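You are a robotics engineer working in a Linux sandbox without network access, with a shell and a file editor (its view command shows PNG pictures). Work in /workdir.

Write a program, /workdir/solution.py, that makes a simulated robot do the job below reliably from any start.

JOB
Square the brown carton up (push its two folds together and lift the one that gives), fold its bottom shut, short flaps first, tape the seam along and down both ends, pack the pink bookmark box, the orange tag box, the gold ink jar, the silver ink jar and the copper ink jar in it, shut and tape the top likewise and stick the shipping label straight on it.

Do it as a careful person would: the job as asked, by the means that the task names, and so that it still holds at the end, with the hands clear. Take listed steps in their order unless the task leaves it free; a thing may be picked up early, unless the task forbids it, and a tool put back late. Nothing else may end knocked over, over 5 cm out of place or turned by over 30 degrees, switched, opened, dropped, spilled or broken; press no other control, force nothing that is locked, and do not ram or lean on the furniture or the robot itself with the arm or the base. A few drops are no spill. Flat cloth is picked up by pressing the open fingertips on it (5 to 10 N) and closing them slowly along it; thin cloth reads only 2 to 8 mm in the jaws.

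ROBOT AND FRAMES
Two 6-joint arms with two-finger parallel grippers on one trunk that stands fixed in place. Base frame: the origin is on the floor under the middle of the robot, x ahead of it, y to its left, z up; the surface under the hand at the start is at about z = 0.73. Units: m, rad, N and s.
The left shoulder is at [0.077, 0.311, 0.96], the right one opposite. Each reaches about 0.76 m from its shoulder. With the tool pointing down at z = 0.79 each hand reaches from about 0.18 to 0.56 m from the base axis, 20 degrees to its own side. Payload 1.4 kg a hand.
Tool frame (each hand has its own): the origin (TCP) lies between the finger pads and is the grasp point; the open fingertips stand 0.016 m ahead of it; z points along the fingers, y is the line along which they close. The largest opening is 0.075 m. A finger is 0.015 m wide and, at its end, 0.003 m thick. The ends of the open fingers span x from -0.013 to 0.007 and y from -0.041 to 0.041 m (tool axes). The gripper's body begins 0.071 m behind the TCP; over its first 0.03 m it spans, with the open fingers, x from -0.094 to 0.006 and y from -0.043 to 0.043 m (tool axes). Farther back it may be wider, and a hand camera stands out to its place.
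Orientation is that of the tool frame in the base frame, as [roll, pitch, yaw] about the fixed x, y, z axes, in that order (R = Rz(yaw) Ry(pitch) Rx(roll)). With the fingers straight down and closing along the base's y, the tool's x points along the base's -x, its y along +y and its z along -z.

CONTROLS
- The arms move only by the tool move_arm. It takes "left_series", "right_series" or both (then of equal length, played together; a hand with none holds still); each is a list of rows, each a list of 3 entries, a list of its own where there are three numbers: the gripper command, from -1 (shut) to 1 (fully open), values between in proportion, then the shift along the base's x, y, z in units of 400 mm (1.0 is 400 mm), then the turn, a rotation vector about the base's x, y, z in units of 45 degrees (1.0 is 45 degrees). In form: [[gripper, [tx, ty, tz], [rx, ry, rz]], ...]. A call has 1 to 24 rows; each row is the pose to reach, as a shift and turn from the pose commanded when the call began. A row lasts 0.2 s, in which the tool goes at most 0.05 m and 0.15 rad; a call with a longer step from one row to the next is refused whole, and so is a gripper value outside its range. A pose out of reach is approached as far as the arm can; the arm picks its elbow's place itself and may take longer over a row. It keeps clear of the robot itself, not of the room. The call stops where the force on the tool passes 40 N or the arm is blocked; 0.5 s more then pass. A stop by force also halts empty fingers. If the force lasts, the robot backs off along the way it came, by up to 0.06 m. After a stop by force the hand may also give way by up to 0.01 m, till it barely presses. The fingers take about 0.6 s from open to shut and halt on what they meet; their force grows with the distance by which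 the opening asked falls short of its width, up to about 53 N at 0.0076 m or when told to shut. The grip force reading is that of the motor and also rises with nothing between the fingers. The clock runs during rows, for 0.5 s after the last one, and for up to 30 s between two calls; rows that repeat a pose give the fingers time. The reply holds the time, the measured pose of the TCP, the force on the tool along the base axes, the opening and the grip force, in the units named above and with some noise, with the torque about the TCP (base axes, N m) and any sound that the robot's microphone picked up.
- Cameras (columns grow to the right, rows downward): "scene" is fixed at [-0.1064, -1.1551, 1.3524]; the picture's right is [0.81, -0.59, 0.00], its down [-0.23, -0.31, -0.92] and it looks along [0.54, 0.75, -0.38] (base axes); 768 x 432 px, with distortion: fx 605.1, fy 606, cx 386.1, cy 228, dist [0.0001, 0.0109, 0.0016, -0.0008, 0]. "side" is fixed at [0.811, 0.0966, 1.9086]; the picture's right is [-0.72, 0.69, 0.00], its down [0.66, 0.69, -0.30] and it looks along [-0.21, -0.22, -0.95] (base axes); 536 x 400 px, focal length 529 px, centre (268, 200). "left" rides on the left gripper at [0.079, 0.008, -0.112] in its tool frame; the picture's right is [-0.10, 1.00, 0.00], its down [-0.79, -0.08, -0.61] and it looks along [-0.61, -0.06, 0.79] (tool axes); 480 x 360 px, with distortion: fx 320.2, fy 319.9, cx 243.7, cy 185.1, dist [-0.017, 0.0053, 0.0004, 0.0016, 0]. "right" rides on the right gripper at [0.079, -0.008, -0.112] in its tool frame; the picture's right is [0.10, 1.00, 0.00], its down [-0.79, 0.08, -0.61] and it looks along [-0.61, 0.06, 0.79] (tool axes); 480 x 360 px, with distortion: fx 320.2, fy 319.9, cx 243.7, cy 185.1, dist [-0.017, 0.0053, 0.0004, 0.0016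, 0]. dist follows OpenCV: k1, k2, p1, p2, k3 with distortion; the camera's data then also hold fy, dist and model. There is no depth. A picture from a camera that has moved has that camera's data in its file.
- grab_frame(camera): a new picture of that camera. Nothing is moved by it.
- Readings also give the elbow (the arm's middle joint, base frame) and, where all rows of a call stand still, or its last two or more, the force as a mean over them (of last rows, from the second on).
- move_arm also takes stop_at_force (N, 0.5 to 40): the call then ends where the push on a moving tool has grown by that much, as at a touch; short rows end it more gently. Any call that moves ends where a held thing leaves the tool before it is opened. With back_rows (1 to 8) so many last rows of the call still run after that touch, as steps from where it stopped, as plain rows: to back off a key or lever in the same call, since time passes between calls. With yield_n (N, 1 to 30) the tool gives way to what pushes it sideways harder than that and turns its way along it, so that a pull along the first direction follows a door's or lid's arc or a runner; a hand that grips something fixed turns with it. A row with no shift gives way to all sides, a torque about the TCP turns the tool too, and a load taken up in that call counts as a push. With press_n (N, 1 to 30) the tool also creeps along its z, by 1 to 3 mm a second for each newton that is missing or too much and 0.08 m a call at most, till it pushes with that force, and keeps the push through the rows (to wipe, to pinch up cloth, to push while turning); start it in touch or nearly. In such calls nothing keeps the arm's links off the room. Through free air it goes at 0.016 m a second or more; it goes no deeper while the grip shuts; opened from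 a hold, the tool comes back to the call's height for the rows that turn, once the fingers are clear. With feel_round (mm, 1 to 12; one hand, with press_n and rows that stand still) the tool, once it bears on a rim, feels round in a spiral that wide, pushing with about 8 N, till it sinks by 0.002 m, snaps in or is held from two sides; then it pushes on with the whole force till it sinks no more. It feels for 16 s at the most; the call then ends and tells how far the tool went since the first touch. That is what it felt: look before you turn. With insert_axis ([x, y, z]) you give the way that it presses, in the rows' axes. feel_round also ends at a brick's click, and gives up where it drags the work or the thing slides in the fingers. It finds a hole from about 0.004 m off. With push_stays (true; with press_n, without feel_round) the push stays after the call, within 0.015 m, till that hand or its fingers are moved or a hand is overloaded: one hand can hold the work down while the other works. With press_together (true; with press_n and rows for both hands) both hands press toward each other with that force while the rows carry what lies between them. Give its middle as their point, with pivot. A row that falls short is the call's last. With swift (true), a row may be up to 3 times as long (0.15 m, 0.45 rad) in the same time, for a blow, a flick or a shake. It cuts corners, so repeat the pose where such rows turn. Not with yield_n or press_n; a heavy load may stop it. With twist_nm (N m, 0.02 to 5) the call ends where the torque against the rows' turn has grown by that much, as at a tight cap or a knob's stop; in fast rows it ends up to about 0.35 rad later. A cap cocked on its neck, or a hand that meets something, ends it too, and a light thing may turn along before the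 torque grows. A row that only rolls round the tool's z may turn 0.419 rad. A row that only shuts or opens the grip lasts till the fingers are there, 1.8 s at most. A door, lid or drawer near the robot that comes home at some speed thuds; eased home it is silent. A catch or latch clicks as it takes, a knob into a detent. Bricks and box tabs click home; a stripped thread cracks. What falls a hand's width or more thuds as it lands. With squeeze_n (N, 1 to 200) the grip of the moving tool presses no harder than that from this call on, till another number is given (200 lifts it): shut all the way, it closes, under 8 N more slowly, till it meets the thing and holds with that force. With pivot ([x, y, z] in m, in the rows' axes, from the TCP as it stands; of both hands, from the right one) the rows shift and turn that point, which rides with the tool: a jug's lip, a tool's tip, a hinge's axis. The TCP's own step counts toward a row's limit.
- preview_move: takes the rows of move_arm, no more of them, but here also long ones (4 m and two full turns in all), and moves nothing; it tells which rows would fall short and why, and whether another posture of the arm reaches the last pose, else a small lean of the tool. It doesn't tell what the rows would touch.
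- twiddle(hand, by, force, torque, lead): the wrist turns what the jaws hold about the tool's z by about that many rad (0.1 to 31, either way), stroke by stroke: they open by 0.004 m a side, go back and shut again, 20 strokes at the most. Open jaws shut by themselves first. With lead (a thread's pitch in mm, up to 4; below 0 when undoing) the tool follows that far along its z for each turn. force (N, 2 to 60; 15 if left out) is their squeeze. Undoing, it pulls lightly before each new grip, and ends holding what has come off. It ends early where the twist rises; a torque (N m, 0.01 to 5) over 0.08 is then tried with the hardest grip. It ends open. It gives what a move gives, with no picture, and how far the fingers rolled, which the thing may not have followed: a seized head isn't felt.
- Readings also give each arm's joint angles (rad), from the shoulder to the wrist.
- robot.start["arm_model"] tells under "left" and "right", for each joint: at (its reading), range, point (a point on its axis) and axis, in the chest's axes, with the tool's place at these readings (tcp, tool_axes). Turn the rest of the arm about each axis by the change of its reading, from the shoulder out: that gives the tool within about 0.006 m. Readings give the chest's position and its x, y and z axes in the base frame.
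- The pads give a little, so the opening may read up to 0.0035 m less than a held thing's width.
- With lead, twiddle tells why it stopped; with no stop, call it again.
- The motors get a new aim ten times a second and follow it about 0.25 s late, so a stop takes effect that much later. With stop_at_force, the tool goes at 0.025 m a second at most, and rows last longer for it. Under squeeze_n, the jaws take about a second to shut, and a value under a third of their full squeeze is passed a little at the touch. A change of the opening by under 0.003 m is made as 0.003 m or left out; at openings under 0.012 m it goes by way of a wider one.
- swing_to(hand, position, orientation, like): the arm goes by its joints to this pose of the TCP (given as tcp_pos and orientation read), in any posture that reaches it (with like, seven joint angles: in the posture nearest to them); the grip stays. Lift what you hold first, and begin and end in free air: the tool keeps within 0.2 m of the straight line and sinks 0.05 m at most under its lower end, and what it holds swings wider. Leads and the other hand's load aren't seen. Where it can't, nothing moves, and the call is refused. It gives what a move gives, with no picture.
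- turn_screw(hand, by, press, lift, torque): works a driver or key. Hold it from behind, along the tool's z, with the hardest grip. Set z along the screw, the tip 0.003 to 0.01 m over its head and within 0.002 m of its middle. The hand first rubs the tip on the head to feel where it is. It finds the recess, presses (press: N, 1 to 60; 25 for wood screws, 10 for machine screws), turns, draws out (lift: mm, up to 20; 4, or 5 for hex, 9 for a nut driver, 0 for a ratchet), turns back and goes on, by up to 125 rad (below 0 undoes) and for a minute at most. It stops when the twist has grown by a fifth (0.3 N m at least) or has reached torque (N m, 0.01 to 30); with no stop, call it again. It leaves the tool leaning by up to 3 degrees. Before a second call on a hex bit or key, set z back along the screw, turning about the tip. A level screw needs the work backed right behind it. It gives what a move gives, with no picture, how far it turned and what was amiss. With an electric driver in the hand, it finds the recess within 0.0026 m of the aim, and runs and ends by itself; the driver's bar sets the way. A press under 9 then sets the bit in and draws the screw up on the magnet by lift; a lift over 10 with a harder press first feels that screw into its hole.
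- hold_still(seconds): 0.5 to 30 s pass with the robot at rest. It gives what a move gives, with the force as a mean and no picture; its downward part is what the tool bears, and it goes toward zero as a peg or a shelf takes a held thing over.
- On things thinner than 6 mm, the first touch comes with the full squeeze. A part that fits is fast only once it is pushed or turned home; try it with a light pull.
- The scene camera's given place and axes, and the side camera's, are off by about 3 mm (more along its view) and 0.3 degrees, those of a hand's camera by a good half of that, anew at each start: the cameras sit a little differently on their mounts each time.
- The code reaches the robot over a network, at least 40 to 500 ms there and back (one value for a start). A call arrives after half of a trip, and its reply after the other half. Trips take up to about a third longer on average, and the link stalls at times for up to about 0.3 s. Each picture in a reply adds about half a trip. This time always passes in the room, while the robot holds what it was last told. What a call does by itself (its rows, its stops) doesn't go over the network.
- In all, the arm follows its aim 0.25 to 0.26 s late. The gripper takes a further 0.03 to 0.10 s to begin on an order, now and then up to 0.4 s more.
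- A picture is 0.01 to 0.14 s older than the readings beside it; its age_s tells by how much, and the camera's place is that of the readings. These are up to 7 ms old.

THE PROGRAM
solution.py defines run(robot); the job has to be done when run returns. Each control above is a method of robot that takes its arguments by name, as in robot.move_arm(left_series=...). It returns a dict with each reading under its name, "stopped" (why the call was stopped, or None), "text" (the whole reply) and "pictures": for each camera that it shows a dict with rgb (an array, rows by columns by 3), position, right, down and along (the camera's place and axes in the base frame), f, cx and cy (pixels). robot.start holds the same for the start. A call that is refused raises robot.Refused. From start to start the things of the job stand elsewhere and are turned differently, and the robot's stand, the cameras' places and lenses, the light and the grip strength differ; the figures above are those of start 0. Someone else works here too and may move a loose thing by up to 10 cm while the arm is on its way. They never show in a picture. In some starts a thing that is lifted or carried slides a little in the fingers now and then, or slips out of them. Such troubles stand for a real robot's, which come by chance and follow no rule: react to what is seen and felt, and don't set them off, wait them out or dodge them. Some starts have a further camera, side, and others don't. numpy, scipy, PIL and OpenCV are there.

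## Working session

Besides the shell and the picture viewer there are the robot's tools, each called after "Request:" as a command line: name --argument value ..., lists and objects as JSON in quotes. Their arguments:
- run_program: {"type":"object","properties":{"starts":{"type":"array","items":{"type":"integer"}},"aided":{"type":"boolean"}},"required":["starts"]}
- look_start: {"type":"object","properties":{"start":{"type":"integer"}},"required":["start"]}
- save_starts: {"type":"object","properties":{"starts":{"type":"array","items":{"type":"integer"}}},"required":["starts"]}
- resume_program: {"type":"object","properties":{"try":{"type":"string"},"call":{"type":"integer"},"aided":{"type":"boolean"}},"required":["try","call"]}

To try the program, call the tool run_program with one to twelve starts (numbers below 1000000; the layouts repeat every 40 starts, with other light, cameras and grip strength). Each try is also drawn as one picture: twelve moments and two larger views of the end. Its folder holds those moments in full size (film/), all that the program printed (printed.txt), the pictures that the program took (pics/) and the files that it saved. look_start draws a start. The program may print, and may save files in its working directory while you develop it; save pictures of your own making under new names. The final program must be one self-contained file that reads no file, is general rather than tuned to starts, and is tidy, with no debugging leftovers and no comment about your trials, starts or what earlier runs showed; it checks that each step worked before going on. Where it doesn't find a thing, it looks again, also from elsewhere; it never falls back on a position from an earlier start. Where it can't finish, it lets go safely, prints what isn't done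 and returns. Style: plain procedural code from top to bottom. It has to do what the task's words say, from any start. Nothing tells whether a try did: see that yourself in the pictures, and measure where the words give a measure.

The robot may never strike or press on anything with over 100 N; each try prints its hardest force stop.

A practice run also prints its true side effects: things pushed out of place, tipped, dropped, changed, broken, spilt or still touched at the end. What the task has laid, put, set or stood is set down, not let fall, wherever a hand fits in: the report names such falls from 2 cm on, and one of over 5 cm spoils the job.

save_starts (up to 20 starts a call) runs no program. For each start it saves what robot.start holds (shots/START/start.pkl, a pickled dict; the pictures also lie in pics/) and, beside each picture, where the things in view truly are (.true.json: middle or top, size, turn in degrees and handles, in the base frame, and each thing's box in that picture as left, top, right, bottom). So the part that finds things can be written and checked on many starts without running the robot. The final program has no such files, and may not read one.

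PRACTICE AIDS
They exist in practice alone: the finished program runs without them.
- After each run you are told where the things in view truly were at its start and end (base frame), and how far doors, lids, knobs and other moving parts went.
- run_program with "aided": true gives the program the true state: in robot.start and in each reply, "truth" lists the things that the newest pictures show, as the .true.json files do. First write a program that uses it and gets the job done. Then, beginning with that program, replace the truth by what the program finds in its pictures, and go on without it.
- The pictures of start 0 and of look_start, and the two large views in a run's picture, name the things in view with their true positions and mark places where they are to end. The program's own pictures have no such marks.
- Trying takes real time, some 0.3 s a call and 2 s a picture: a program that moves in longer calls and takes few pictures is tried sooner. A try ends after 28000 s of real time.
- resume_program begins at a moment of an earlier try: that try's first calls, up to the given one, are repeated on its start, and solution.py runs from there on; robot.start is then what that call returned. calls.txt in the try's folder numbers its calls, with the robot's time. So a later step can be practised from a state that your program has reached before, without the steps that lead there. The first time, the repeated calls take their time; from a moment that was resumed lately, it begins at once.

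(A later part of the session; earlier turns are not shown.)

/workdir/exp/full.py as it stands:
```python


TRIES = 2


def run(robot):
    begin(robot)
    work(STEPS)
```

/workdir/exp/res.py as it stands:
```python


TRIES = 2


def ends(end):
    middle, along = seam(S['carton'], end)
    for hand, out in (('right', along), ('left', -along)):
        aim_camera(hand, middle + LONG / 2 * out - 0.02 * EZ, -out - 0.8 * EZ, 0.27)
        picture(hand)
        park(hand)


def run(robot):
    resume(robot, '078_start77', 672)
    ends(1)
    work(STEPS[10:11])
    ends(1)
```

```bash
cd /workdir && wc -l src/*.py exp/common.py exp/full.py && cat m.sh r.sh && cat src/base.py
```

```text
   562 src/base.py
    69 src/carton.py
    74 src/dbg.py
   198 src/flaps.py
   182 src/gun.py
    96 src/label.py
    70 src/main.py
   180 src/pack.py
   224 src/see.py
   211 src/square.py
   141 src/survey.py
   232 src/things.py
   108 src/turn.py
    53 exp/common.py
     8 exp/full.py
  2408 total
#!/bin/bash
cd /workdir; ./mk.sh src/base.py src/dbg.py src/carton.py exp/common.py $(for f in see things survey square turn flaps gun pack label main; do [ -f src/$f.py ] && echo src/$f.py; done) exp/$1.py
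#!/bin/bash
# r.sh run n first last : builds a program that resumes there with these steps
cd /workdir; cat > exp/res.py <<E


TRIES = ${5:-2}


def run(robot):
    resume(robot, '$1', $2)
    work(STEPS[$3:$4])
E
./m.sh res
import numpy as np
import cv2
from scipy.ndimage import map_coordinates
from scipy.optimize import least_squares
from scipy.spatial.transform import Rotation

S = {}
HANDS = ('left', 'right')
OTHER = {'left': 'right', 'right': 'left'}
EX, EY, EZ = np.eye(3)
TABLE = 0.73
LOW = np.array([-2.58, -1.535, 0.035, -1.535, -1.535, -2.059])
HIGH = np.array([2.58, 2.059, 3.05, 1.535, 1.535, 2.059])
DRAG = np.radians([0.42, 1.0, 1.0, 1.0, 1.1, 0.85])
STIFF = np.array([80.0, 80.0, 80.0, 10.0, 10.0, 10.0])
TIP = np.array([0.001, 0.0, 0.016])
TIP_CORNERS = np.array([[x, y, 0.016] for x in (-0.004, 0.007) for y in (-0.002, 0.002)])


class Trouble(Exception):
    pass


# ---------------------------------------------------------------- geometry

def vec(*a):
    return np.array(a, float)


def unit(v):
    v = np.asarray(v, float)
    return v / np.linalg.norm(v)


def heading(deg):
    return vec(np.cos(np.radians(deg)), np.sin(np.radians(deg)), 0)


def bearing(v):
    return np.degrees(np.arctan2(v[1], v[0]))


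def wrap(deg, period=360):
    return (deg + period / 2) % period - period / 2


def from_rotvec(v):
    a = np.sqrt(v[0] * v[0] + v[1] * v[1] + v[2] * v[2])
    if a < 1e-12:
        return np.eye(3)
    K = np.array([[0, -v[2], v[1]], [v[2], 0, -v[0]], [-v[1], v[0], 0]]) / a
    return np.eye(3) + np.sin(a) * K + (1 - np.cos(a)) * K @ K


def rot(axis, deg):
    return from_rotvec(unit(axis) * np.radians(deg))


def turns(axis, a):
    """Rotations about base axis number axis, for an array of angles."""
    M, i, j = np.zeros(np.shape(a) + (3, 3)), (axis + 1) % 3, (axis + 2) % 3
    M[..., axis, axis] = 1
    M[..., i, i] = M[..., j, j] = np.cos(a)
    M[..., j, i], M[..., i, j] = np.sin(a), -np.sin(a)
    return M


def rotvec(R):
    return Rotation.from_matrix(R).as_rotvec()


def cross(a, b):
    return vec(a[1] * b[2] - a[2] * b[1], a[2] * b[0] - a[0] * b[2], a[0] * b[1] - a[1] * b[0])


def frame(z, x):
    z = unit(z)
    x = unit(np.asarray(x, float) - z * np.dot(x, z))
    return np.stack([x, cross(z, x), z], 1)


def between(a, b, t):
    return a[0] + (b[0] - a[0]) * t, from_rotvec(rotvec(b[1] @ a[1].T) * t) @ a[1]


def shifted(a, by):
    return a[0] + by, a[1]


def within(outer, inner):
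    return outer[0] + outer[1] @ inner[0], outer[1] @ inner[1]


def tip_at(p, R, tip=TIP):
    return np.asarray(p, float) - R @ tip, R


def touching(p, R, into):
    """The tool pose whose shut fingertips just meet a surface at p, pressing along into."""
    ahead = ((TIP_CORNERS - TIP) @ (into @ R)[..., None]).max(-2)
    return p - ahead * into - R @ TIP, R


# ---------------------------------------------------------------- the arms' model

def shoulder(hand):
    return vec(0.06, 0.3 if hand == 'left' else -0.3, 0.96)


def links(hand, q):
    """Elbow, wrist and tool pose of the nominal arm at these joint angles."""
    turn, upper, lower = turns(2, q[..., 0]), q[..., 1, None], q[..., 1, None] + q[..., 2, None] - 0.2402
    ahead = turn[..., 0]
    elbow = shoulder(hand) + (0.02 + 0.264 * np.sin(upper)) * ahead + 0.264 * np.cos(upper) * EZ
    wrist = elbow + 0.2522 * (np.sin(lower) * ahead + np.cos(lower) * EZ)
    link = turn @ turns(1, q[..., 1] + q[..., 2] + q[..., 3] - np.pi / 2)
    R = (link @ turns(2, q[..., 4]) @ turns(0, q[..., 5]))[..., ::-1] * vec(-1, 1, 1)
    return elbow, wrist, wrist + 0.074 * link[..., 0] + 0.1663 * R[..., 2] + 0.044 * R[..., 0], R


def forward(hand, q):
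    return links(hand, q)[2:]


def inverse(hand, p, R):
    """The joint angles of the nominal arm for a tool pose; the elbow comes out beyond straight where it is too far."""
    x, z = R[..., 0], R[..., 2]
    w = p - 0.1663 * z - 0.044 * x - shoulder(hand)
    q1 = np.arctan2(w[..., 1], w[..., 0])
    turn = turns(2, q1)
    q5 = np.arcsin(np.clip((z * turn[..., 1]).sum(-1), -1, 1))
    pitch = (np.arctan2(-z[..., 2], (z * turn[..., 0]).sum(-1)) + 2) % (2 * np.pi) - 2
    link = turn @ turns(1, pitch) @ turns(2, q5)
    q6 = np.arctan2((x * link[..., 1]).sum(-1), -(x * link[..., 2]).sum(-1))
    r, h = np.hypot(w[..., 0], w[..., 1]) - 0.02 - 0.074 * np.cos(pitch), w[..., 2] + 0.074 * np.sin(pitch)
    c = (r * r + h * h - 0.264 ** 2 - 0.2522 ** 2) / (2 * 0.264 * 0.2522)
    bend = np.where(c < 1, np.arccos(np.clip(c, -1, 1)), 1 - c)
    q2 = np.arctan2(r, h) - np.arctan2(0.2522 * np.sin(bend), 0.264 + 0.2522 * np.cos(bend))
    q3 = bend + 0.2402
    return np.stack([q1, q2, q3, pitch - (q2 + q3 - np.pi / 2), q5, q6], -1)


def true_pose(hand, q, fault=None):
    """Where the tool really is at these joint readings, given the arm's joint offsets and the shift and tilt of its base."""
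    fault = S['fault'][hand] if fault is None else fault
    p, R = forward(hand, q + fault[:6])
    B = from_rotvec(vec(fault[9], fault[10], 0))
    return shoulder(hand) + (p - shoulder(hand)) @ B.T + fault[6:9], B @ R


def joints(hand, p, R):
    """The joint readings that bring the tool to a true pose."""
    fault = S['fault'][hand]
    B = from_rotvec(vec(-fault[9], -fault[10], 0))
    return inverse(hand, shoulder(hand) + (p - fault[6:9] - shoulder(hand)) @ B.T, B @ R) - fault[:6]


def strain(hand, q, force, point):
    """How far the soft joints must be led for a point of the tool to push with this force."""
    p, R = forward(hand, q + np.vstack([np.zeros(6), np.eye(6) * 1e-4]))
    tips = p + R @ point
    return (tips[1:] - tips[0]) @ force / 1e-4 / STIFF


def lead(hand, at, force, point=TIP):
    """How far the tool's aim must lie beyond a pose for a point of it to push with this force."""
    q = joints(hand, *at)
    return np.linalg.norm(forward(hand, q + strain(hand, q, force, point))[0] - forward(hand, q)[0])


def slack(q):
    """How far the joints stay from their ends (rad); below 0 they are out of range."""
    return np.minimum(np.minimum(q - LOW, HIGH - q).min(-1), q[..., 2] - 0.45)


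def room(hand, p, R):
    return slack(joints(hand, p, R))


def read_pose(hand, reply=None):
    r = reply or S['last']
    return vec(*r[hand + '_tcp_pos']), Rotation.from_euler('xyz', r[hand + '_orientation']).as_matrix()


def read_joints(hand):
    return inverse(hand, *read_pose(hand))


def pose(hand):
    return true_pose(hand, read_joints(hand))


def goal(hand):
    return true_pose(hand, S['want'][hand])


def tip(hand):
    p, R = pose(hand)
    return p + R @ S['point'][hand]


def lag(hand):
    p, R = goal(hand)
    return np.linalg.norm(tip(hand) - p - R @ S['point'][hand])


def width(hand):
    return S['last'][hand + '_gripper_width']


# ---------------------------------------------------------------- moving

def begin(robot):
    S.update(robot=robot, last=robot.start, things={}, at={}, maybe=[], taken={}, packed=[], heard='', cast={}, nudge={}, fixed=[name for name in robot.start['pictures'] if name not in HANDS])
    for key in ('aim', 'want'):
        S[key] = {h: read_joints(h) for h in HANDS}
    for key, n in (('fault', 11), ('way', 6), ('trim', 6), ('push', 3), ('load', 4), ('held', (0, 4))):
        S[key] = {h: np.zeros(n) for h in HANDS}
    S['grip'] = {h: 1.0 for h in HANDS}
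    S['point'] = {h: TIP for h in HANDS}


def steps(a, b, step, turn):
    return max(1, int(np.ceil(max(np.linalg.norm(b[0] - a[0]) / step, np.linalg.norm(rotvec(b[1] @ a[1].T)) / turn))))


def play(plan, **options):
    """Runs equally long lists of (joint angles, push) for one hand or both, leading each joint by its friction and load."""
    aims = {}
    for h, path in plan.items():
        if min(slack(q) for q, _ in path) < 0.02:
            raise Trouble('a pose is out of the %s arm\'s reach' % h)
    for h, path in plan.items():
        aims[h] = [forward(h, S['aim'][h])]
        for q, push in path:
            S['way'][h] = np.clip(S['way'][h] + (q - S['want'][h]) / 0.005, -1, 1)
            S['trim'][h] = S['trim'][h] * np.exp(-np.abs(q - S['want'][h]).max() / 0.6)
            more = DRAG * S['way'][h] + S['trim'][h]
            more += strain(h, q, push, S['point'][h]) + strain(h, q, S['load'][h][3] * EZ, S['load'][h][:3])
            aims[h].append(forward(h, np.clip(q + more, np.maximum(LOW + 0.01, vec(-9, -9, 0.3, -9, -9, -9)), HIGH - 0.01)))
            S['want'][h], S['push'][h] = q, push
    rows = []
    for i in range(len(path)):
        n = max(steps(a[i], a[i + 1], 0.049, 0.147) for a in aims.values())
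        rows += [{h: between(a[i], a[i + 1], (k + 1) / n) for h, a in aims.items()} for k in range(n)]
    for i in range(0, len(rows), 24):
        series = {}
        for h in plan:
            p0, R0 = forward(h, S['aim'][h])
            series[h + '_series'] = [[float(S['grip'][h]), ((row[h][0] - p0) / 0.4).tolist(), (rotvec(row[h][1] @ R0.T) / (np.pi / 4)).tolist()]
                                     for row in rows[i:i + 24]]
            S['aim'][h] = inverse(h, *rows[i:i + 24][-1][h])
        reply = S['last'] = S['robot'].move_arm(**series, **options)
        trace(reply, plan)
        S['heard'] += str(reply.get('heard'))
        if reply['stopped'] or 'out of reach' in reply['text']:
            for h in plan:
                S['aim'][h], S['want'][h] = read_joints(h), read_joints(h)
                for key in ('way', 'trim', 'push'):
                    S[key][h] = S[key][h] * 0
            return False
    return True


def move(step=0.03, turn=0.12, rest=1, options=None, **ways):
    """Moves one hand or both along straight lines through lists of (place, axes) or (place, axes, push); two lists go together."""
    count, plan = max(len(w) for w in ways.values()), {h: [] for h in ways}
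    for h, way in ways.items():
        way = [goal(h) + (S['push'][h],)] + list(way) + [way[-1]] * (count - len(way))
        for i in range(count):
            way[i + 1] = (tuple(way[i + 1]) + way[i][2:])[:3]
        ways[h] = way
    for i in range(count):
        n = max(max(steps(w[i], w[i + 1], step, turn), int(np.ceil(np.linalg.norm(w[i + 1][2] - w[i][2]) / 2))) for w in ways.values())
        for h, w in ways.items():
            plan[h] += [(joints(h, *between(w[i], w[i + 1], t)), w[i][2] + (w[i + 1][2] - w[i][2]) * t) for t in np.arange(1, n + 1) / n]
    return play({h: path + path[-1:] * rest for h, path in plan.items()}, **(options or {}))


def go(hand, *poses, **kw):
    return move(**{hand: poses}, **kw)


def must(done, what):
    if not done:
        raise Trouble(what)


def push(**forces):
    return move(**{h: [goal(h) + (f,)] for h, f in forces.items()})


def stay(*hands, rows=2, **options):
    return play({h: [(S['want'][h], S['push'][h])] * rows for h in hands}, **options)


def settle(*hands, tol=0.0015, tries=3):
    """Leads the joints of hands in free air on till they stand where they are wanted."""
    for _ in range(tries):
        off = [h for h in hands if lag(h) > tol]
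        if not off:
            return
        for h in off:
            miss = S['want'][h] - read_joints(h)
            miss[np.abs(miss) < 0.002] = 0
            way = S['way'][h]
            S['trim'][h] = np.clip(S['trim'][h] + 0.8 * miss * np.abs(way), -0.12, 0.12)
            S['way'][h] = np.where(miss == 0, way, np.sign(miss) * np.where(way * miss > 0, 1, 0.7))
        stay(*off)


def open_to(hand, opening):
    """Sets the opening that the fingers take with the next move."""
    S['grip'][hand] = np.clip(opening / 0.0375 - 1, -1, 1)


def grip(hand, opening, rows=3, **options):
    open_to(hand, opening)
    stay(hand, rows=rows, **options)
    return width(hand)


# ---------------------------------------------------------------- planning

def box(middle, axes, half):
    return np.asarray(middle, float), axes, np.asarray(half, float)


def obstacles(*but):
    """The table, the robot's trunk and the known things as boxes, without those named."""
    fixed = [box([0.7, 0, TABLE - 0.2], np.eye(3), [0.55, 2, 0.2]), box([-0.12, 0, 0.59], np.eye(3), [0.3, 0.42, 0.3]),
             box([-0.19, 0, 0.9], np.eye(3), [0.3, 0.35, 0.1])]
    return fixed + [b for name, boxes in S['things'].items() if name not in but for b in boxes]


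def hand_shape(hand, opening=None):
    """Balls that cover a hand and what it holds: tool x, y, z, radius and the gap that each should keep."""
    half = ((S['grip'][hand] + 1) * 0.0375 if opening is None else opening) / 2
    balls = []
    for d in np.arange(0.012, 0.088, 0.005):
        thick = 0.002 + 0.176 * d + 0.18 * max(0, d - 0.025)
        balls += [[x, y, 0.016 - d, 0, 0.13 * d] for x in (0.007, -0.004 - 0.9 * d) for y in (-half - thick, half + thick)]
    balls += [[0.002 - 0.45 * d, side * (half + 0.36 * d - 0.012), 0.016 - d, 0.01, 0.008] for d in (0.05, 0.072) for side in (-1, 1)]
    balls += [[x, y, -0.086, 0.016, 0.012] for x in (-0.08, -0.056, -0.032, -0.008) for y in (-0.03, 0, 0.03)]
    balls += [[0.079, 0, -0.115, 0.02, 0.012], [0.05, 0, -0.125, 0.01, 0.012], [0.02, 0, -0.13, 0.012, 0.012]]
    balls += [[-0.044, 0, z, 0.036, 0.015] for z in (-0.125, -0.166, -0.2)]
    return np.vstack([balls, np.c_[S['held'][hand], np.full(len(S['held'][hand]), 0.012)]])


def arm_balls(hand, q, shape):
    """The middles of the balls of a hand and its arm at joint readings q, with their radii and gaps."""
    p, R = true_pose(hand, q)
    q = q + S['fault'][hand][:6]
    elbow, wrist = links(hand, q)[:2]
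    link = turns(2, q[..., 0]) @ turns(1, q[..., 1] + q[..., 2] + q[..., 3] - np.pi / 2)
    motor = [wrist + link @ vec(x, 0, z) for x, z in ((0.074, 0.052), (0.074, 0.084), (0.035, 0.03))]
    arm = np.stack(motor + [wrist + (elbow - wrist) * t for t in (0, 0.25, 0.5, 0.75, 1)] + [elbow + (shoulder(hand) - elbow) * t for t in (0.2, 0.4)], -2)
    middles = np.concatenate([p[..., None, :] + shape[:, :3] @ R.swapaxes(-1, -2), arm], -2)
    return middles, np.r_[shape[:, 3], [0.033] * 3, [0.045] * 4, [0.06, 0.06, 0.05]], np.r_[shape[:, 4], [0.02] * 10]


def gaps(middles, boxes):
    """The distance of points from the nearest box; below 0 inside."""
    flat, best = middles.reshape(-1, 3).astype(np.float32), np.inf
    for middle, axes, half in boxes:
        d = np.abs(flat @ axes.astype(np.float32) - (middle @ axes).astype(np.float32)) - half.astype(np.float32)
        outside = np.maximum(d, 0)
        best = np.minimum(best, np.sqrt(np.einsum('ij,ij->i', outside, outside)) + np.minimum(np.maximum(np.maximum(d[:, 0], d[:, 1]), d[:, 2]), 0))
    return best.reshape(middles.shape[:-1])


def apart(middles, hand, q):
    """The distance of points from an arm that stands at q."""
    others, radii, _ = arm_balls(hand, q, hand_shape(hand))
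    keep = np.r_[np.arange(0, 64, 7), np.arange(64, len(radii))]
    d = np.sqrt(np.maximum((middles ** 2).sum(-1)[..., None] - 2 * middles @ others[keep].T + (others[keep] ** 2).sum(-1), 0))
    return (d - np.maximum(radii[keep], 0.012)).min(-1)


def crowding(hand, q, other):
    """The least distance from the axis of one hand to that of the other arm; the robot stops where it falls to about 0.12."""
    lines = []
    for h, angles in ((hand, q), (OTHER[hand], other)):
        elbow, wrist, p, R = links(h, angles)
        lines.append([np.stack([p, p + R @ vec(-0.044, 0, -0.086), p + R @ vec(-0.044, 0, -0.166)], -2)[..., None, :],
                      np.stack([elbow + (end - elbow) * t for end in (wrist, shoulder(h)) for t in np.arange(0, 0.9, 0.2)], -2)[..., None, :, :]])
    return np.minimum(*[np.linalg.norm(a[0] - b[1], axis=-1).min((-2, -1)) for a, b in (lines, lines[::-1])])


def give(hand, p, R, force):
    """About how far the soft wrist gives when the tool pushes with a force."""
    lever = p - links(hand, joints(hand, p, R))[1]
    return np.linalg.norm(np.cross(lever, force), axis=-1) * np.linalg.norm(lever, axis=-1) / STIFF[3]


def tool_axes():
    """Orientations of the tool all over the lower half of the sphere."""
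    if 'axes' not in S:
        S['axes'] = np.array([rot(heading(az + 90), -tilt) @ frame(-EZ, heading(spin))
                              for tilt in range(0, 91, 10) for az in np.linspace(0, 360, int(24 * np.sin(np.radians(tilt))) + 1, endpoint=False)
                              for spin in range(0, 360, 20)])
    return S['axes']


def pose_costs(hand, p, R, boxes, other=None, opening=None, soft=()):
    """What speaks against each of many tool poses: joints near their ends, boxes and the other arm too near.
    The fingers' ends may touch the soft boxes."""
    q = joints(hand, p, R)
    free = slack(q)
    cost, ok = np.full(len(q), np.inf), free > 0.08
    if ok.any():
        middles, radii, gap = arm_balls(hand, q[ok], hand_shape(hand, opening))
        d = gaps(middles, boxes)
        if len(soft):
            d[:, 12:] = np.minimum(d[:, 12:], gaps(middles[:, 12:], soft) + 0.003)
        wrist = np.linalg.norm((middles[:, -7] - shoulder(hand))[:, :2], axis=1)
        cost[ok] = (np.maximum(0.45 - free[ok], 0) / 0.25) ** 2 + (np.maximum(0.16 - wrist, 0) / 0.03) ** 2
        cost[ok] += (np.maximum(0.16 - np.linalg.norm(middles[:, 64:86] - shoulder(hand), axis=-1).min(-1), 0) / 0.02) ** 2
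        if other is not None:
            d = np.minimum(d, apart(middles, OTHER[hand], other) - 0.01)
            cost[ok] += (np.maximum(0.16 - crowding(hand, q[ok], other), 0) / 0.01) ** 2
        clear = ((d - radii) / gap).min(-1)
        cost[ok] += (np.maximum(1.3 - clear, 0) / 0.6) ** 2 + (np.maximum(0.5 - clear, 0) / 0.12) ** 2
    return cost


def touches(at, into, **more):
    """A stage at which the shut fingertips meet a surface."""
    return dict(poses=touching(at, tool_axes(), into), opening=0, **more)


def pinches(at, normal, opening, **more):
    """A stage at which the fingers close along a normal."""
    first = frame(cross(normal, vec(0.3, 0.2, 1)), normal)[:, [1, 0, 2]] * vec(-1, 1, 1)
    R = np.array([rot(normal, a) @ first * flip for a in range(0, 360, 5) for flip in (vec(1, 1, 1), vec(-1, -1, 1))])
    return dict(poses=(np.tile(at, (len(R), 1)), R), opening=opening, **more)


def plan(hand, stages):
    """Picks a tool pose for each stage, so that the hand keeps clear and turns little.
    A stage holds poses, opening and boxes, and perhaps soft (boxes), other (the other arm's joints),
    off (a shift that the tool must be able to make), turn (which it should follow from the stage before) and force (with which it is to push)."""
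    layers = []
    for stage in stages:
        p, R = stage['poses']
        cost = (give(hand, p, R, stage.get('force', np.zeros(3))) / 0.02) ** 2
        for at in [p] + ([p + stage['off']] if 'off' in stage else []):
            cost = cost + pose_costs(hand, at, R, stage['boxes'], stage.get('other'), stage['opening'], stage.get('soft', ()))
        keep = np.argsort(cost)[:500]
        keep = keep[cost[keep] < 60]
        if not len(keep):
            return None, np.inf
        total, came = cost[keep], None
        if layers:
            before, sofar, _ = layers[-1]
            turned = stage.get('turn', np.eye(3)) @ before[1]
            swing = np.arccos(np.clip((R[keep].reshape(-1, 9) @ turned.reshape(-1, 9).T - 1) / 2, -1, 1))
            options = sofar + (swing / 0.5) ** 2 + 0.6 * swing + 100 * (swing > 0.9)
            came, total = options.argmin(1), total + options.min(1)
        layers.append(((p[keep], R[keep]), total, came))
    k, poses = layers[-1][1].argmin(), []
    cost = layers[-1][1][k]
    for (p, R), _, came in layers[::-1]:
        poses.insert(0, (p[k], R[k]))
        k = k if came is None else came[k]
    return poses, cost


def easiest(hand, ways, boxes, opening=None):
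    """Of (extra cost, list of poses), the list that the arm can follow most easily, with its cost."""
    p, R = [np.array([at[i] for _, way in ways for at in way]) for i in (0, 1)]
    costs = pose_costs(hand, p, R, boxes, None, opening).reshape(len(ways), -1).max(1) + [extra for extra, _ in ways]
    return ways[costs.argmin()][1], costs.min()


def joint_line(corners, step):
    path = [corners[0][None]]
    for a, b in zip(corners, corners[1:]):
        n = int(np.abs(b - a).max() / step) + 1
        path.append(a + (b - a) * np.arange(1, n + 1)[:, None] / n)
    return np.vstack(path)


def travel(hand, target, roughly=False):
    """Takes a hand by its joints to a pose, on a way that keeps clear of the things and of the other arm.
    Where the robot will not go the whole way, it tries another; roughly, it is content with as far as it got."""
    for k in range(3):
        if play({hand: [(q, np.zeros(3)) for q in free_way(hand, joints(hand, *target), k)]}) or roughly:
            return
        must(not S['last']['stopped'], 'the %s arm was stopped on its way' % hand)
    raise Trouble('the %s arm does not get where it should' % hand)


def free_way(hand, q1, seed):
    """Joint angles that lead to q1 clear of everything; with seed 0, the straight way is among those tried."""
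    boxes, shape = obstacles(), hand_shape(hand)
    shape = np.vstack([shape, np.r_[TIP, 0.008, 0]])

    def clearance(q):
        (middles, radii, _), other = arm_balls(hand, q, shape), S['want'][OTHER[hand]]
        return np.minimum((np.minimum(gaps(middles, boxes), apart(middles, OTHER[hand], other) - 0.01) - radii).min(-1), crowding(hand, q, other) - 0.125)

    q0 = S['want'][hand]
    ends = np.maximum(clearance(np.array([q0, q1])), 0.004)
    ways, chance = [[q0, q1]][seed:], np.random.default_rng(seed)
    for k in range(80 * seed, 300):
        lift = [vec(0, -chance.uniform(0, 0.25 + k / 300), 0, 0, 0, 0) + chance.normal(0, 0.04 + k / 900, 6) for _ in range(2)]
        t = chance.uniform(0, 0.4, 2) * (k % 2)
        ways.append([q0, q0 + (q1 - q0) * t[0] + lift[0], q1 + (q0 - q1) * t[1] + lift[1], q1])
    best = -np.inf, None
    for way in sorted(ways, key=lambda w: np.abs(np.diff(w, axis=0)).max(1).sum()):
        q = joint_line(way, 0.04)[1:]
        if slack(q).min() < min(0.08, slack(q0), slack(q1)):
            continue
        need = np.minimum(0.03, np.minimum(ends[0] - 0.003 + 0.06 * np.abs(q - q0).max(1), ends[1] - 0.003 + 0.06 * np.abs(q - q1).max(1)))
        best = max(best, ((clearance(q) - need).min(), way), key=lambda b: b[0])
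        if best[0] >= 0:
            break
    log('travel', hand, round(best[0], 3), ends.round(3))
    if best[0] < -0.02:
        raise Trouble('the %s arm finds no free way' % hand)
    return list(joint_line(best[1], 0.1)[1:]) + [q1]


def let_off(hand):
    """Notes that a hand holds nothing."""
    S['held'][hand], S['load'][hand] = np.zeros((0, 4)), np.zeros(4)
    S['taken'].pop(hand, None)


def withdraw(hand, by):
    """Shifts the fingertips, leaning the tool as far as the arm needs to get there."""
    p, R = goal(hand)
    axis = cross(p - shoulder(hand), EZ)
    poses = [tip_at(p + R @ TIP + by, rot(axis, lean) @ R) for lean in (0, 6, -6, 12, -12, 18, 26, 34)]
    go(hand, max(poses, key=lambda pose: min(room(hand, *pose), 0.15)) + (np.zeros(3),))


def park(hand):
    way = heading(10 if hand == 'left' else -25)
    travel(hand, tip_at(shoulder(hand) + 0.33 * way + 0.03 * EZ, frame(0.5 * way - EZ, -way)))


def camera_mount(hand):
    """The hand camera's place and its axes (right, down, along) in the tool frame."""
    s = 1 if hand == 'left' else -1
    right, along = vec(-0.10 * s, 1, 0), unit(vec(-0.61, -0.06 * s, 0.79))
    right = unit(right - along * (right @ along))
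    return vec(0.079, 0.008 * s, -0.112), np.stack([right, cross(along, right), along], 1)


def aim_camera(hand, target, toward, distance):
    """Brings a hand's camera to look at a target, as nearly along toward as the arm allows."""
    at, axes = camera_mount(hand)
    sight = unit(axes @ vec(0, -0.22, 1))
    R = np.concatenate([tool_axes()] * 3)
    far = distance * np.repeat([1, 0.85, 1.2], len(tool_axes()))
    p = target - far[:, None] * (R @ sight) - R @ at
    cost = pose_costs(hand, p, R, obstacles(), S['want'][OTHER[hand]], 0.075) + 12 * (1 - R @ sight @ unit(toward)) + np.abs(far / distance - 1) * 2
    i = cost.argmin()
    log('aim', hand, cost[i].round(1), (R[i] @ sight).round(2), far[i])
    travel(hand, (p[i], R[i]), roughly=True)
```

```bash
cd /workdir && cat src/square.py src/dbg.py exp/common.py exp/full.py src/main.py
```

```text
# ---------------------------------------------------------------- squaring the carton up

FACE = vec(0.007, 0, 0.016)


def slid(c, x, share=1.0):
    """The carton a share of the way to a place and turn."""
    return moved(c, rot(EZ, share * wrap(x[2] - bearing(c['axes'][:, 0]))), by=share * vec(*(x[:2] - c['middle'][:2]), 0))


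def clasp_way(hand, states, side, height, force):
    """The poses in which a hand's fingertips press on one side of the carton through its states, and their cost.
    The side is given by its place in the carton's own axes."""
    stages, boxes = [], obstacles('carton')
    for s in states:
        at, into, R = (s['middle'] + s['axes'] @ side) * vec(1, 1, 0) + height * EZ, -unit(s['axes'] @ side), tool_axes()
        overhang = (hand_shape(hand, 0)[:4, :3] @ (into @ R).T).max(0) - (TIP_CORNERS @ (into @ R).T).max(0)
        R = R[(overhang < 0.003) & (R[:, 2, 2] < -0.72)]
        p = np.c_[touching(at, R, into)[0][:, :2], touching(at, R, -EZ)[0][:, 2]]
        stages.append(dict(poses=(p, R), opening=0, boxes=boxes[1:], soft=plates(s), force=force * into / 2, off=0.02 * (EZ - into)))
    return plan(hand, stages)


def slide(x, sides, height, force):
    """Clasps the carton between the two hands' fingertips, at one of these sides and the opposite one,
    and slides it toward a place and turn as far as the arms allow."""
    c, best = S['carton'], (60, None)
    for share, extra in ((1, 0), (0.65, 6), (0.35, 14)):
        states = [slid(c, x, t) for t in np.linspace(0, share, 4)]
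        for i, side in enumerate(sides):
            side = side * np.sign((c['axes'] @ side)[1])
            (left, cost), (right, cost2) = clasp_way('left', states, side, height, force), clasp_way('right', states, -side, height, force)
            best = min(best, (cost + cost2 + extra + 3 * i, dict(left=left, right=right), states, unit(side)), key=lambda b: b[0])
        if best[0] < extra + 7:
            break
    must(best[1], 'the hands cannot clasp the carton')
    _, ways, states, side = best
    log('slide', 'cost %.1f' % best[0], c['middle'], round(bearing(c['axes'][:, 0])), '->', states[-1]['middle'], round(bearing(states[-1]['axes'][:, 0])), x, side)

    def at(i, gap, rise, inward=0):
        out = states[i]['axes'] @ side
        return {h: [shifted(ways[h][i], sign * gap * out + rise * EZ) + (-sign * inward * out,)] for h, sign in (('left', 1), ('right', -1))}

    for hand, way in at(0, 0.02, 0.03).items():
        S['grip'][hand] = -1
        travel(hand, way[0][:2])
    must(see_carton() < 0.015, 'the carton was moved')
    S['maybe'] = states[1:]
    move(**at(0, 0.014, 0.008), step=0.015)
    settle(*HANDS, tries=1)
    move(**at(0, 0.013, 0.0015), step=0.003)
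    settle(*HANDS, tries=1)
    move(**at(0, 0, 0.0015), step=0.004, rest=0)
    for i in range(len(states)):
        move(**at(i, 0, 0.0015, force), step=0.012, turn=0.08, rest=3 if i == 3 else 0)
    move(**at(-1, 0.006, 0.003), rest=0)
    move(**at(-1, 0.02, 0.03), step=0.012)
    note_carton(states[-1])


def stop_pose(foot, u, twist, height, lean=28):
    """The left fingers as a stop at the carton's left fold. At this lean their upper edge is as high as the fold's crease."""
    return touching(foot + height * EZ, rot(EZ, twist) @ rot(cross(u, EZ), -lean) @ frame(-EZ, cross(EZ, u)), -EZ)


def lifter_pose(foot, u, opened, lean, tilt, twist=0):
    """The flat of the right fingers leaning over the fold that gives."""
    a = np.radians(opened)
    fold = foot - LONG * u + WIDE * (np.sin(a) * EZ - np.cos(a) * u) - min(opened / 15, 1) * (0.002 * EZ + 0.003 * u)
    return tip_at(fold + 0.001 * EZ, rot(cross(u, EZ), -lean) @ frame(-EZ, rot(EZ, twist) @ u) @ rot(EX, tilt), FACE)


def diagonal_push(u, opened, force, down):
    a = np.radians(opened)
    slope = min(np.tan(0.6 * a), WIDE * np.sin(a) / (LONG + WIDE * np.cos(a))) if opened < 90 else 0.7
    return -force * u - down * EZ, force * (u - slope * EZ)


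def reopened(c, opened):
    """The lying carton opened to another angle, the wall on the table staying where it is."""
    s = dict(c, opened=float(opened))
    return moved(s, by=folds(c)[0] - folds(s)[0])


def fold_foot(c):
    return folds(c)[1] * vec(1, 1, 0) + TABLE * EZ + 0.001 * c['axes'][:, 0]


def squaring_ways(c):
    """How hard it is for the soft arms to push the carton's folds together where it lies, and the best leans of the two hands for it."""
    foot, u, boxes = fold_foot(c), c['axes'][:, 0], obstacles('carton')[1:]

    def strained(hand, at, force):
        return (max(lead(hand, at, force * (c['opened'] < 30)) - 0.11, 0) / 0.01) ** 2

    stop, cost = easiest('left', [(abs(twist) / 30 + strained('left', stop_pose(foot, u, twist, 0), -22 * u - 10 * EZ),
                                   [(*stop_pose(foot + 0.012 * u, u, twist, h), twist) for h in (0, 0.04)]) for twist in range(-20, 51, 10)], boxes, 0)
    lifter, cost2 = easiest('right', [(abs(tilt) / 40 + twist / 20 + strained('right', lifter_pose(foot, u, 10, 12, tilt, twist), 25 * u),
                                       [(*lifter_pose(foot, u, a, 14, tilt, twist), tilt, twist) for a in (0, 75)]) for tilt in range(-30, 31, 10) for twist in (0, 15, 30)], boxes, 0)
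    return cost + cost2, stop[0][2], lifter[0][2:]


def squaring_place():
    """The place and turn at which the flat carton is squared most easily, with its cost."""
    c, side = S['carton'], corners(S['things']['tray'])[:, 1].min()
    outline = np.array([[a, 0, b] for a in np.linspace(-1, 1, 9) for b in np.linspace(-1, 1, 5)]) * vec((LONG + WIDE) / 2, 0, TALL / 2 + FLAP)
    places = []
    for x in [vec(ahead, side - aside, yaw) for ahead in max(S['edge'] + 0.065, 0.36) + np.arange(0, 0.05, 0.02) for aside in (0.21, 0.24, 0.27) for yaw in range(60, 86, 5)]:
        s = slid(c, x)
        clear = gaps(s['middle'] + outline @ s['axes'].T, obstacles('carton')[1:]).min()
        if clear > 0.008:
            places.append((squaring_ways(s)[0] + (max(0.025 - clear, 0) / 0.01) ** 2, x))
    return min(places, key=lambda place: place[0]) if places else (np.inf, None)


def bring_to_square():
    """Slides the flat carton to where it is squared more easily, as long as that gains something."""
    (least, x), before = squaring_place(), np.inf
    for _ in range(4):
        cost = squaring_ways(S['carton'])[0]
        log('squaring here %.1f there %.1f' % (cost, least), x)
        if cost < max(least + 1.5, 4) or before - 1 < cost < 15:
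            return
        slide(x, [(LONG + WIDE) / 2 * EX, (TALL / 2 + FLAP) * EZ], TABLE, 5.5)
        see_carton(free='right')
        before = cost


def span():
    return np.linalg.norm(tip('left') - tip('right'))


def lift_fold(twist, spin):
    """The left fingers stop one fold; the right ones push the other toward it and lift it to 75 degrees. Gives the place of the stop."""
    c = S['carton']
    u, first = c['axes'][:, 0], c['opened'] if c['opened'] > 8 else 0
    foot = fold_foot(c) + 0.012 * u

    def lifter(opened, lean, by):
        return shifted(lifter_pose(foot, u, opened, lean, *spin), by)

    S['grip'] = {hand: -1 for hand in HANDS}
    travel('left', stop_pose(foot + 0.006 * u, u, twist, 0.04))
    travel('right', lifter(first, 12, 0.04 * EZ - 0.032 * u))
    must(see_carton() < 0.008, 'the carton was moved')
    move(left=[stop_pose(foot + 0.002 * u, u, twist, 0.008)], right=[lifter(first, 12, 0.009 * EZ - 0.026 * u)], step=0.015)
    settle(*HANDS, tries=2)
    move(left=[stop_pose(foot, u, twist, -0.002) + (-3 * EZ,)], right=[lifter(first, 12, 0.001 * EZ - 0.026 * u)], step=0.003)
    push(left=-8 * EZ)
    go('right', lifter(first, 12, 0.001 * EZ), step=0.003)
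    push(left=-4 * u - 8 * EZ, right=7 * u)
    S['maybe'] = [reopened(c, a) for a in (15, 30, 45, 60)]
    ahead = u * ((tip('right') - within(goal('right'), (FACE, np.eye(3)))[0]) @ u)
    if not first:
        go('right', lifter(0, 12, ahead + 0.02 * EZ), step=0.005)
        must(push(left=-20 * u - 10 * EZ, right=24 * u), 'the hands cannot push the folds together')
        # The fold gives most easily when the fingers lie flat on its edge, so they are rocked through that lean.
        go('right', *[lifter(0, lean, ahead + 0.02 * EZ) for lean in (1, 12)], turn=0.02)
    flat = span()
    for opened, force in ((15, 23), (20, 20), (25, 17), (30, 14), (40, 10), (50, 7), (60, 5), (75, 4)):
        left, right = diagonal_push(u, opened, force, 3 + force / 4)
        if opened > first:
            must(move(left=[stop_pose(foot, u, twist, -0.002) + (0.85 * left,)], right=[lifter(opened, 14, ahead) + (right,)], step=0.01, rest=0), 'the carton does not give')
        if opened == 40 and not first and span() > flat:
            go('right', lifter(20, 14, ahead) + (8 * u,), lifter(0, 12, ahead + 0.004 * EZ), step=0.01)
            push(left=-4 * EZ, right=0 * u)
            raise Trouble('the fold does not give')
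    note_carton(moved(reopened(c, 75), by=0.012 * u))
    must(see_carton() < 0.04, 'the fold did not lift')
    return foot


def overbend(foot, u, twist, spin):
    """Leads the half open carton to where the arms can press it well past square, so that it stays square when it springs back."""
    u2 = heading(120)
    foot2 = bench()[0] + vec(0, -0.04, TABLE) + LONG / 2 * u2
    late = easiest('right', [(abs(t) / 80, [(*lifter_pose(foot2, u2, a, lean, t), t) for a, lean in ((75, 5), (100, 14), (135, 25))]) for t in range(-50, 51, 10)],
                   obstacles('carton')[1:], 0)[0][0][2]

    def lean_on(t, opened, force, off=0):
        at, way = foot + (foot2 - foot) * t, heading(bearing(u) + t * wrap(bearing(u2) - bearing(u)))
        left, right = diagonal_push(way, opened, force, 0)
        lifter = lifter_pose(at, way, opened, np.interp(opened, [80, 100, 135], [14 - 9 * t, 14, 25]), spin[0] + (late - spin[0]) * t, spin[1] * (1 - t))
        stop = stop_pose(at, way, twist * (1 - t), np.interp(opened, [75, 90], [0.004, 0.02]), np.interp(opened, [75, 90], [28, 62]))
        move(left=[stop + (left,)], right=[shifted(lifter, off * EZ) + (right,)], step=0.01, rest=0)

    for t, opened in ((0.1, 75), (0.4, 75), (0.7, 75), (1, 75), (1, 90), (1, 105), (1, 120), (1, 135)):
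        lean_on(t, opened, 4)
    stay(*HANDS, rows=10)
    for opened, off in ((120, 0), (105, 0.002), (95, 0.008), (90, 0.018)):
        lean_on(1, opened, 0, off)
    move(left=[shifted(goal('left'), 0.04 * u2 + 0.03 * EZ)], right=[shifted(goal('right'), 0.01 * EZ - 0.04 * u2)])
    c = reopened(S['carton'], 86)
    note_carton(moved(c, rot(EZ, bearing(u2) - bearing(c['axes'][:, 0])), fold_foot(c), foot2 - fold_foot(c)))
    S['maybe'] = [reopened(S['carton'], a) for a in (30, 45, 60)]


def square_up():
    view_carton()
    if S['carton']['opened'] < 8:
        bring_to_square()
    if S['carton']['opened'] < 76:
        u, (cost, twist, spin) = S['carton']['axes'][:, 0], squaring_ways(S['carton'])
        log('square', twist, spin, 'cost %.1f' % cost)
        S['point']['right'] = FACE
        overbend(lift_fold(twist, spin), u, twist, spin)
        S['point']['right'] = TIP
        view_carton()
    must(S['carton']['opened'] >= 76, 'the carton does not stay square')
import pickle
REC = open('rec.pkl', 'wb')
LOG = open('log.txt', 'w')
np.set_printoptions(precision=4, suppress=True, linewidth=200, legacy='1.25')


def log(*a):
    print(*a, file=LOG, flush=True)


def slim(r):
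    return {k: v for k, v in r.items() if k != 'pictures'}


def dump(*a):
    pickle.dump(a, REC)
    REC.flush()


def mine():
    return {k: v for k, v in S.items() if k not in ('robot', 'last', 'axes', 'n', 'cache', 'seen', 'fresh')}


def trace(r, plan):
    S['n'] = S.get('n', 0) + 1
    S['fresh'] = {}
    dump('move', S['n'], slim(r), mine(), list(plan))
    for h in plan:
        g, G = goal(h)
        log('  #%d %s' % (S['n'], h[0]), (tip(h) * 1000).round(0), 'e', ((tip(h) - g - G @ S['point'][h]) * 1000).round(0), 'F', np.round(r[h + '_wrist_force']), 'w%.1f/%.0f' % (1000 * r[h + '_gripper_width'], r[h + '_finger_force']), (r['stopped'] or '')[:70])
    for line in r['text'].split('\n'):
        if not line.startswith(('t:', 'stop', 'left_', 'right_', 'chest', 'left joints', 'right joints')) and line:
            log('     !', line)


def truth():
    t = S['last'].get('truth') or []
    t = t['things'] if isinstance(t, dict) else t
    return {x['name']: x for x in t}


def wait(t):
    S['n'] = S.get('n', 0) + 1
    S['last'] = S['robot'].hold_still(seconds=t)


def mark(name):
    wait(0.5)
    dump('move', S['n'], slim(S['last']), mine(), [])
    log('MARK', name, S['n'])


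def resume(robot, run, n):
    begin(robot)
    f = open('/workdir/runs/%s/rec.pkl' % run, 'rb')
    while True:
        try:
            r = pickle.load(f)
        except EOFError:
            break
        if r[0] == 'move' and r[1] <= n:
            S.update(r[3])
    S['n'] = n
    log('resumed', run, n, robot.start.get('t'))



def grab(name):
    S['n'] = S.get('n', 0) + 1
    r = S['robot'].grab_frame(camera=name)
    S['last'] = {**S['last'], **slim(r)}
    S.setdefault('seen', {}).update(truth()); S.setdefault('fresh', {}).update(truth())
    dump('snap', S['n'], name, r['pictures'][name], slim(S['last']), r.get('truth'), {h: np.copy(S['fault'][h]) for h in HANDS}, mine())
    return r['pictures'][name]


SIDES = ('front', 'left', 'back', 'right')
NAMES = {'pink': 'pink bookmark box', 'orange': 'orange tag box', 'gold': 'gold ink jar', 'silver': 'silver ink jar', 'copper': 'copper ink jar'}

def yawed(deg):
    return rot(EZ, deg)

def truth_carton(t):
    """the carton in its own labelling, from the truth"""
    c = S.get('own') or carton([0, 0, 0], np.eye(3), 2, np.zeros(8))
    c = carton([0, 0, 0], np.eye(3), c['opened'], c['flaps'].copy())
    for n, s, o in (('back', -1, 180), ('left', 1, 0), ('right', 1, 0)):
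        if 'brown carton %s wall' % n in t: c['opened'] = o + s * t['brown carton %s wall' % n]['now']
    names = ['brown carton %s wall' % s for s in SIDES] + ['brown carton %s %s flap' % (s, e) for e in ('bottom', 'top') for s in SIDES]
    names[0] = 'brown carton'
    for k in range(8):
        if names[4 + k] in t: c['flaps'][k] = t[names[4 + k]]['now']
    P, Q = [], []
    for i, (n, b) in enumerate(zip(names, plates(c))):
        if n in t:
            P.append(b[0]); Q.append(t[n]['centre'])
            if i > 3: P.append(hinge(c, i - 4)[0]); Q.append(t[n]['pivot'])
    if len(P) < 4: return None
    P, Q = np.array(P), np.array(Q)
    R = Rotation.align_vectors(Q - Q.mean(0), P - P.mean(0))[0].as_matrix()
    c.update(axes=R, middle=Q.mean(0) - R @ P.mean(0))
    S['own'] = c
    return c

def true_x(name, t=None):
    t = S.get('seen', {}) if t is None else t
    if name == 'flat':
        c = truth_carton(t)
        return None if c is None else vec(*c['middle'][:2], bearing(c['axes'][:, 0]))
    full = {'gun': 'red tape gun', 'label': 'shipping label', **NAMES}.get(name)
    if full in t:
        x = t[full]; p = vec(*x['centre'])
        if name == 'gun': p = p + yawed(x['yaw']) @ vec(.039, .005, 0)
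        return vec(p[0], p[1], x['yaw'] + (90 if name == 'label' else 0))

def error(name, x):
    t = true_x(name)
    return '' if t is None else 'ERR %.0f %.0f %.0f' % (*(1000 * (x - t)[:2]), 0 if name in JARS else wrap(x[2] - t[2], 360 if name in ('gun', 'flat') else 180))

def judge(c, found, i, views):
    t = truth_carton(S.get('fresh', {}))
    text = ''
    if t is not None:
        flip = np.diag(c['axes'].T @ t['axes']).round()
        text = 'ERR %s rot %s open %.0f flaps %s' % ((1000 * (c['middle'] - t['middle'])).round(0), np.degrees(rotvec(c['axes'] @ t['axes'].T)).round(0), c['opened'] - t['opened'], t['flaps'].round(0))
    log('  see #%d' % S.get('n', 0), i, [v['name'][:2] for v in views], 'found %.2f' % found, (1000 * c['middle']).round(0), 'yaw %.0f open %.0f' % (bearing(c['axes'][:, 0]), c['opened']), c['flaps'].round(0), text)
    return c


TRIES = 2


def run(robot):
    begin(robot)
    work(STEPS)


# ---------------------------------------------------------------- the job

def let_go():
    """Puts back what the hands hold, frees them from the carton and parks them."""
    for hand in HANDS[::-1]:
        S['point'][hand] = TIP
        name, at = S['taken'].get(hand, (None, None))
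        if name is None or width(hand) < 0.01:
            let_off(hand)
            name = None
            grip(hand, min(width(hand) + 0.015, 0.075) if width(hand) > 0.001 else 0, squeeze_n=200)
        rise = 0.03
        if 'carton' in S and np.linalg.norm((tip(hand) - S['carton']['middle'])[:2]) < 0.2:
            rise = max(corners(plates(S['carton']))[:, 2].max() + 0.03 - tip(hand)[2], 0.03)
        try:
            withdraw(hand, rise * EZ)
        except Trouble:
            push(**{hand: 0 * EZ})
        if name:
            travel(hand, shifted(at, 0.04 * EZ))
            go(hand, at, step=0.008)
            grip(hand, min(width(hand) + 0.02, 0.075))
            let_off(hand)
            go(hand, shifted(at, 0.05 * EZ))
            note(name, S['at'][name])
    for hand in HANDS:
        park(hand)


def put_gun_back():
    if 'gun' not in S['things']:
        seek('gun', [picture(name) for name in S['fixed']])
    shift_gun(S['home'])
    for hand in HANDS:
        park(hand)


STEPS = ([('finding the things', survey, ()), ('squaring the carton up', square_up, ()), ('standing it on its top', stand, (0,)),
          ('shutting and taping the bottom', seal, (0,)), ('turning the carton over', stand, (1,))]
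         + [('packing the ' + TITLES[name], pack, (name,)) for name in SIZES]
         + [('shutting and taping the top', seal, (1,)), ('taking the label', take_label, ()), ('laying the label on', lay_label, ()),
            ('rubbing the label on', rub_label, ()), ('putting the tape gun back', put_gun_back, ())])


def attempt(what, step, arguments):
    """Tries a step up to four times, letting go after each failure. Tells whether it was done."""
    for _ in range(TRIES):
        try:
            log('STEP', what, S.get('n'), S['last'].get('t'))
            step(*arguments)
            mark(what)
            return True
        except (Trouble, S['robot'].Refused) as trouble:
            print('While %s: %s.' % (what, trouble))
            log('TROUBLE', S.get('n'), trouble)
        try:
            let_go()
        except (Trouble, S['robot'].Refused) as trouble:
            print('While letting go: %s.' % trouble)
    return False


def work(steps):
    for i, step in enumerate(steps):
        if not attempt(*step):
            print('Not done: %s.' % '; '.join(what for what, _, _ in steps[i:]))
            return
    print('The carton is packed, taped and labelled.')
```

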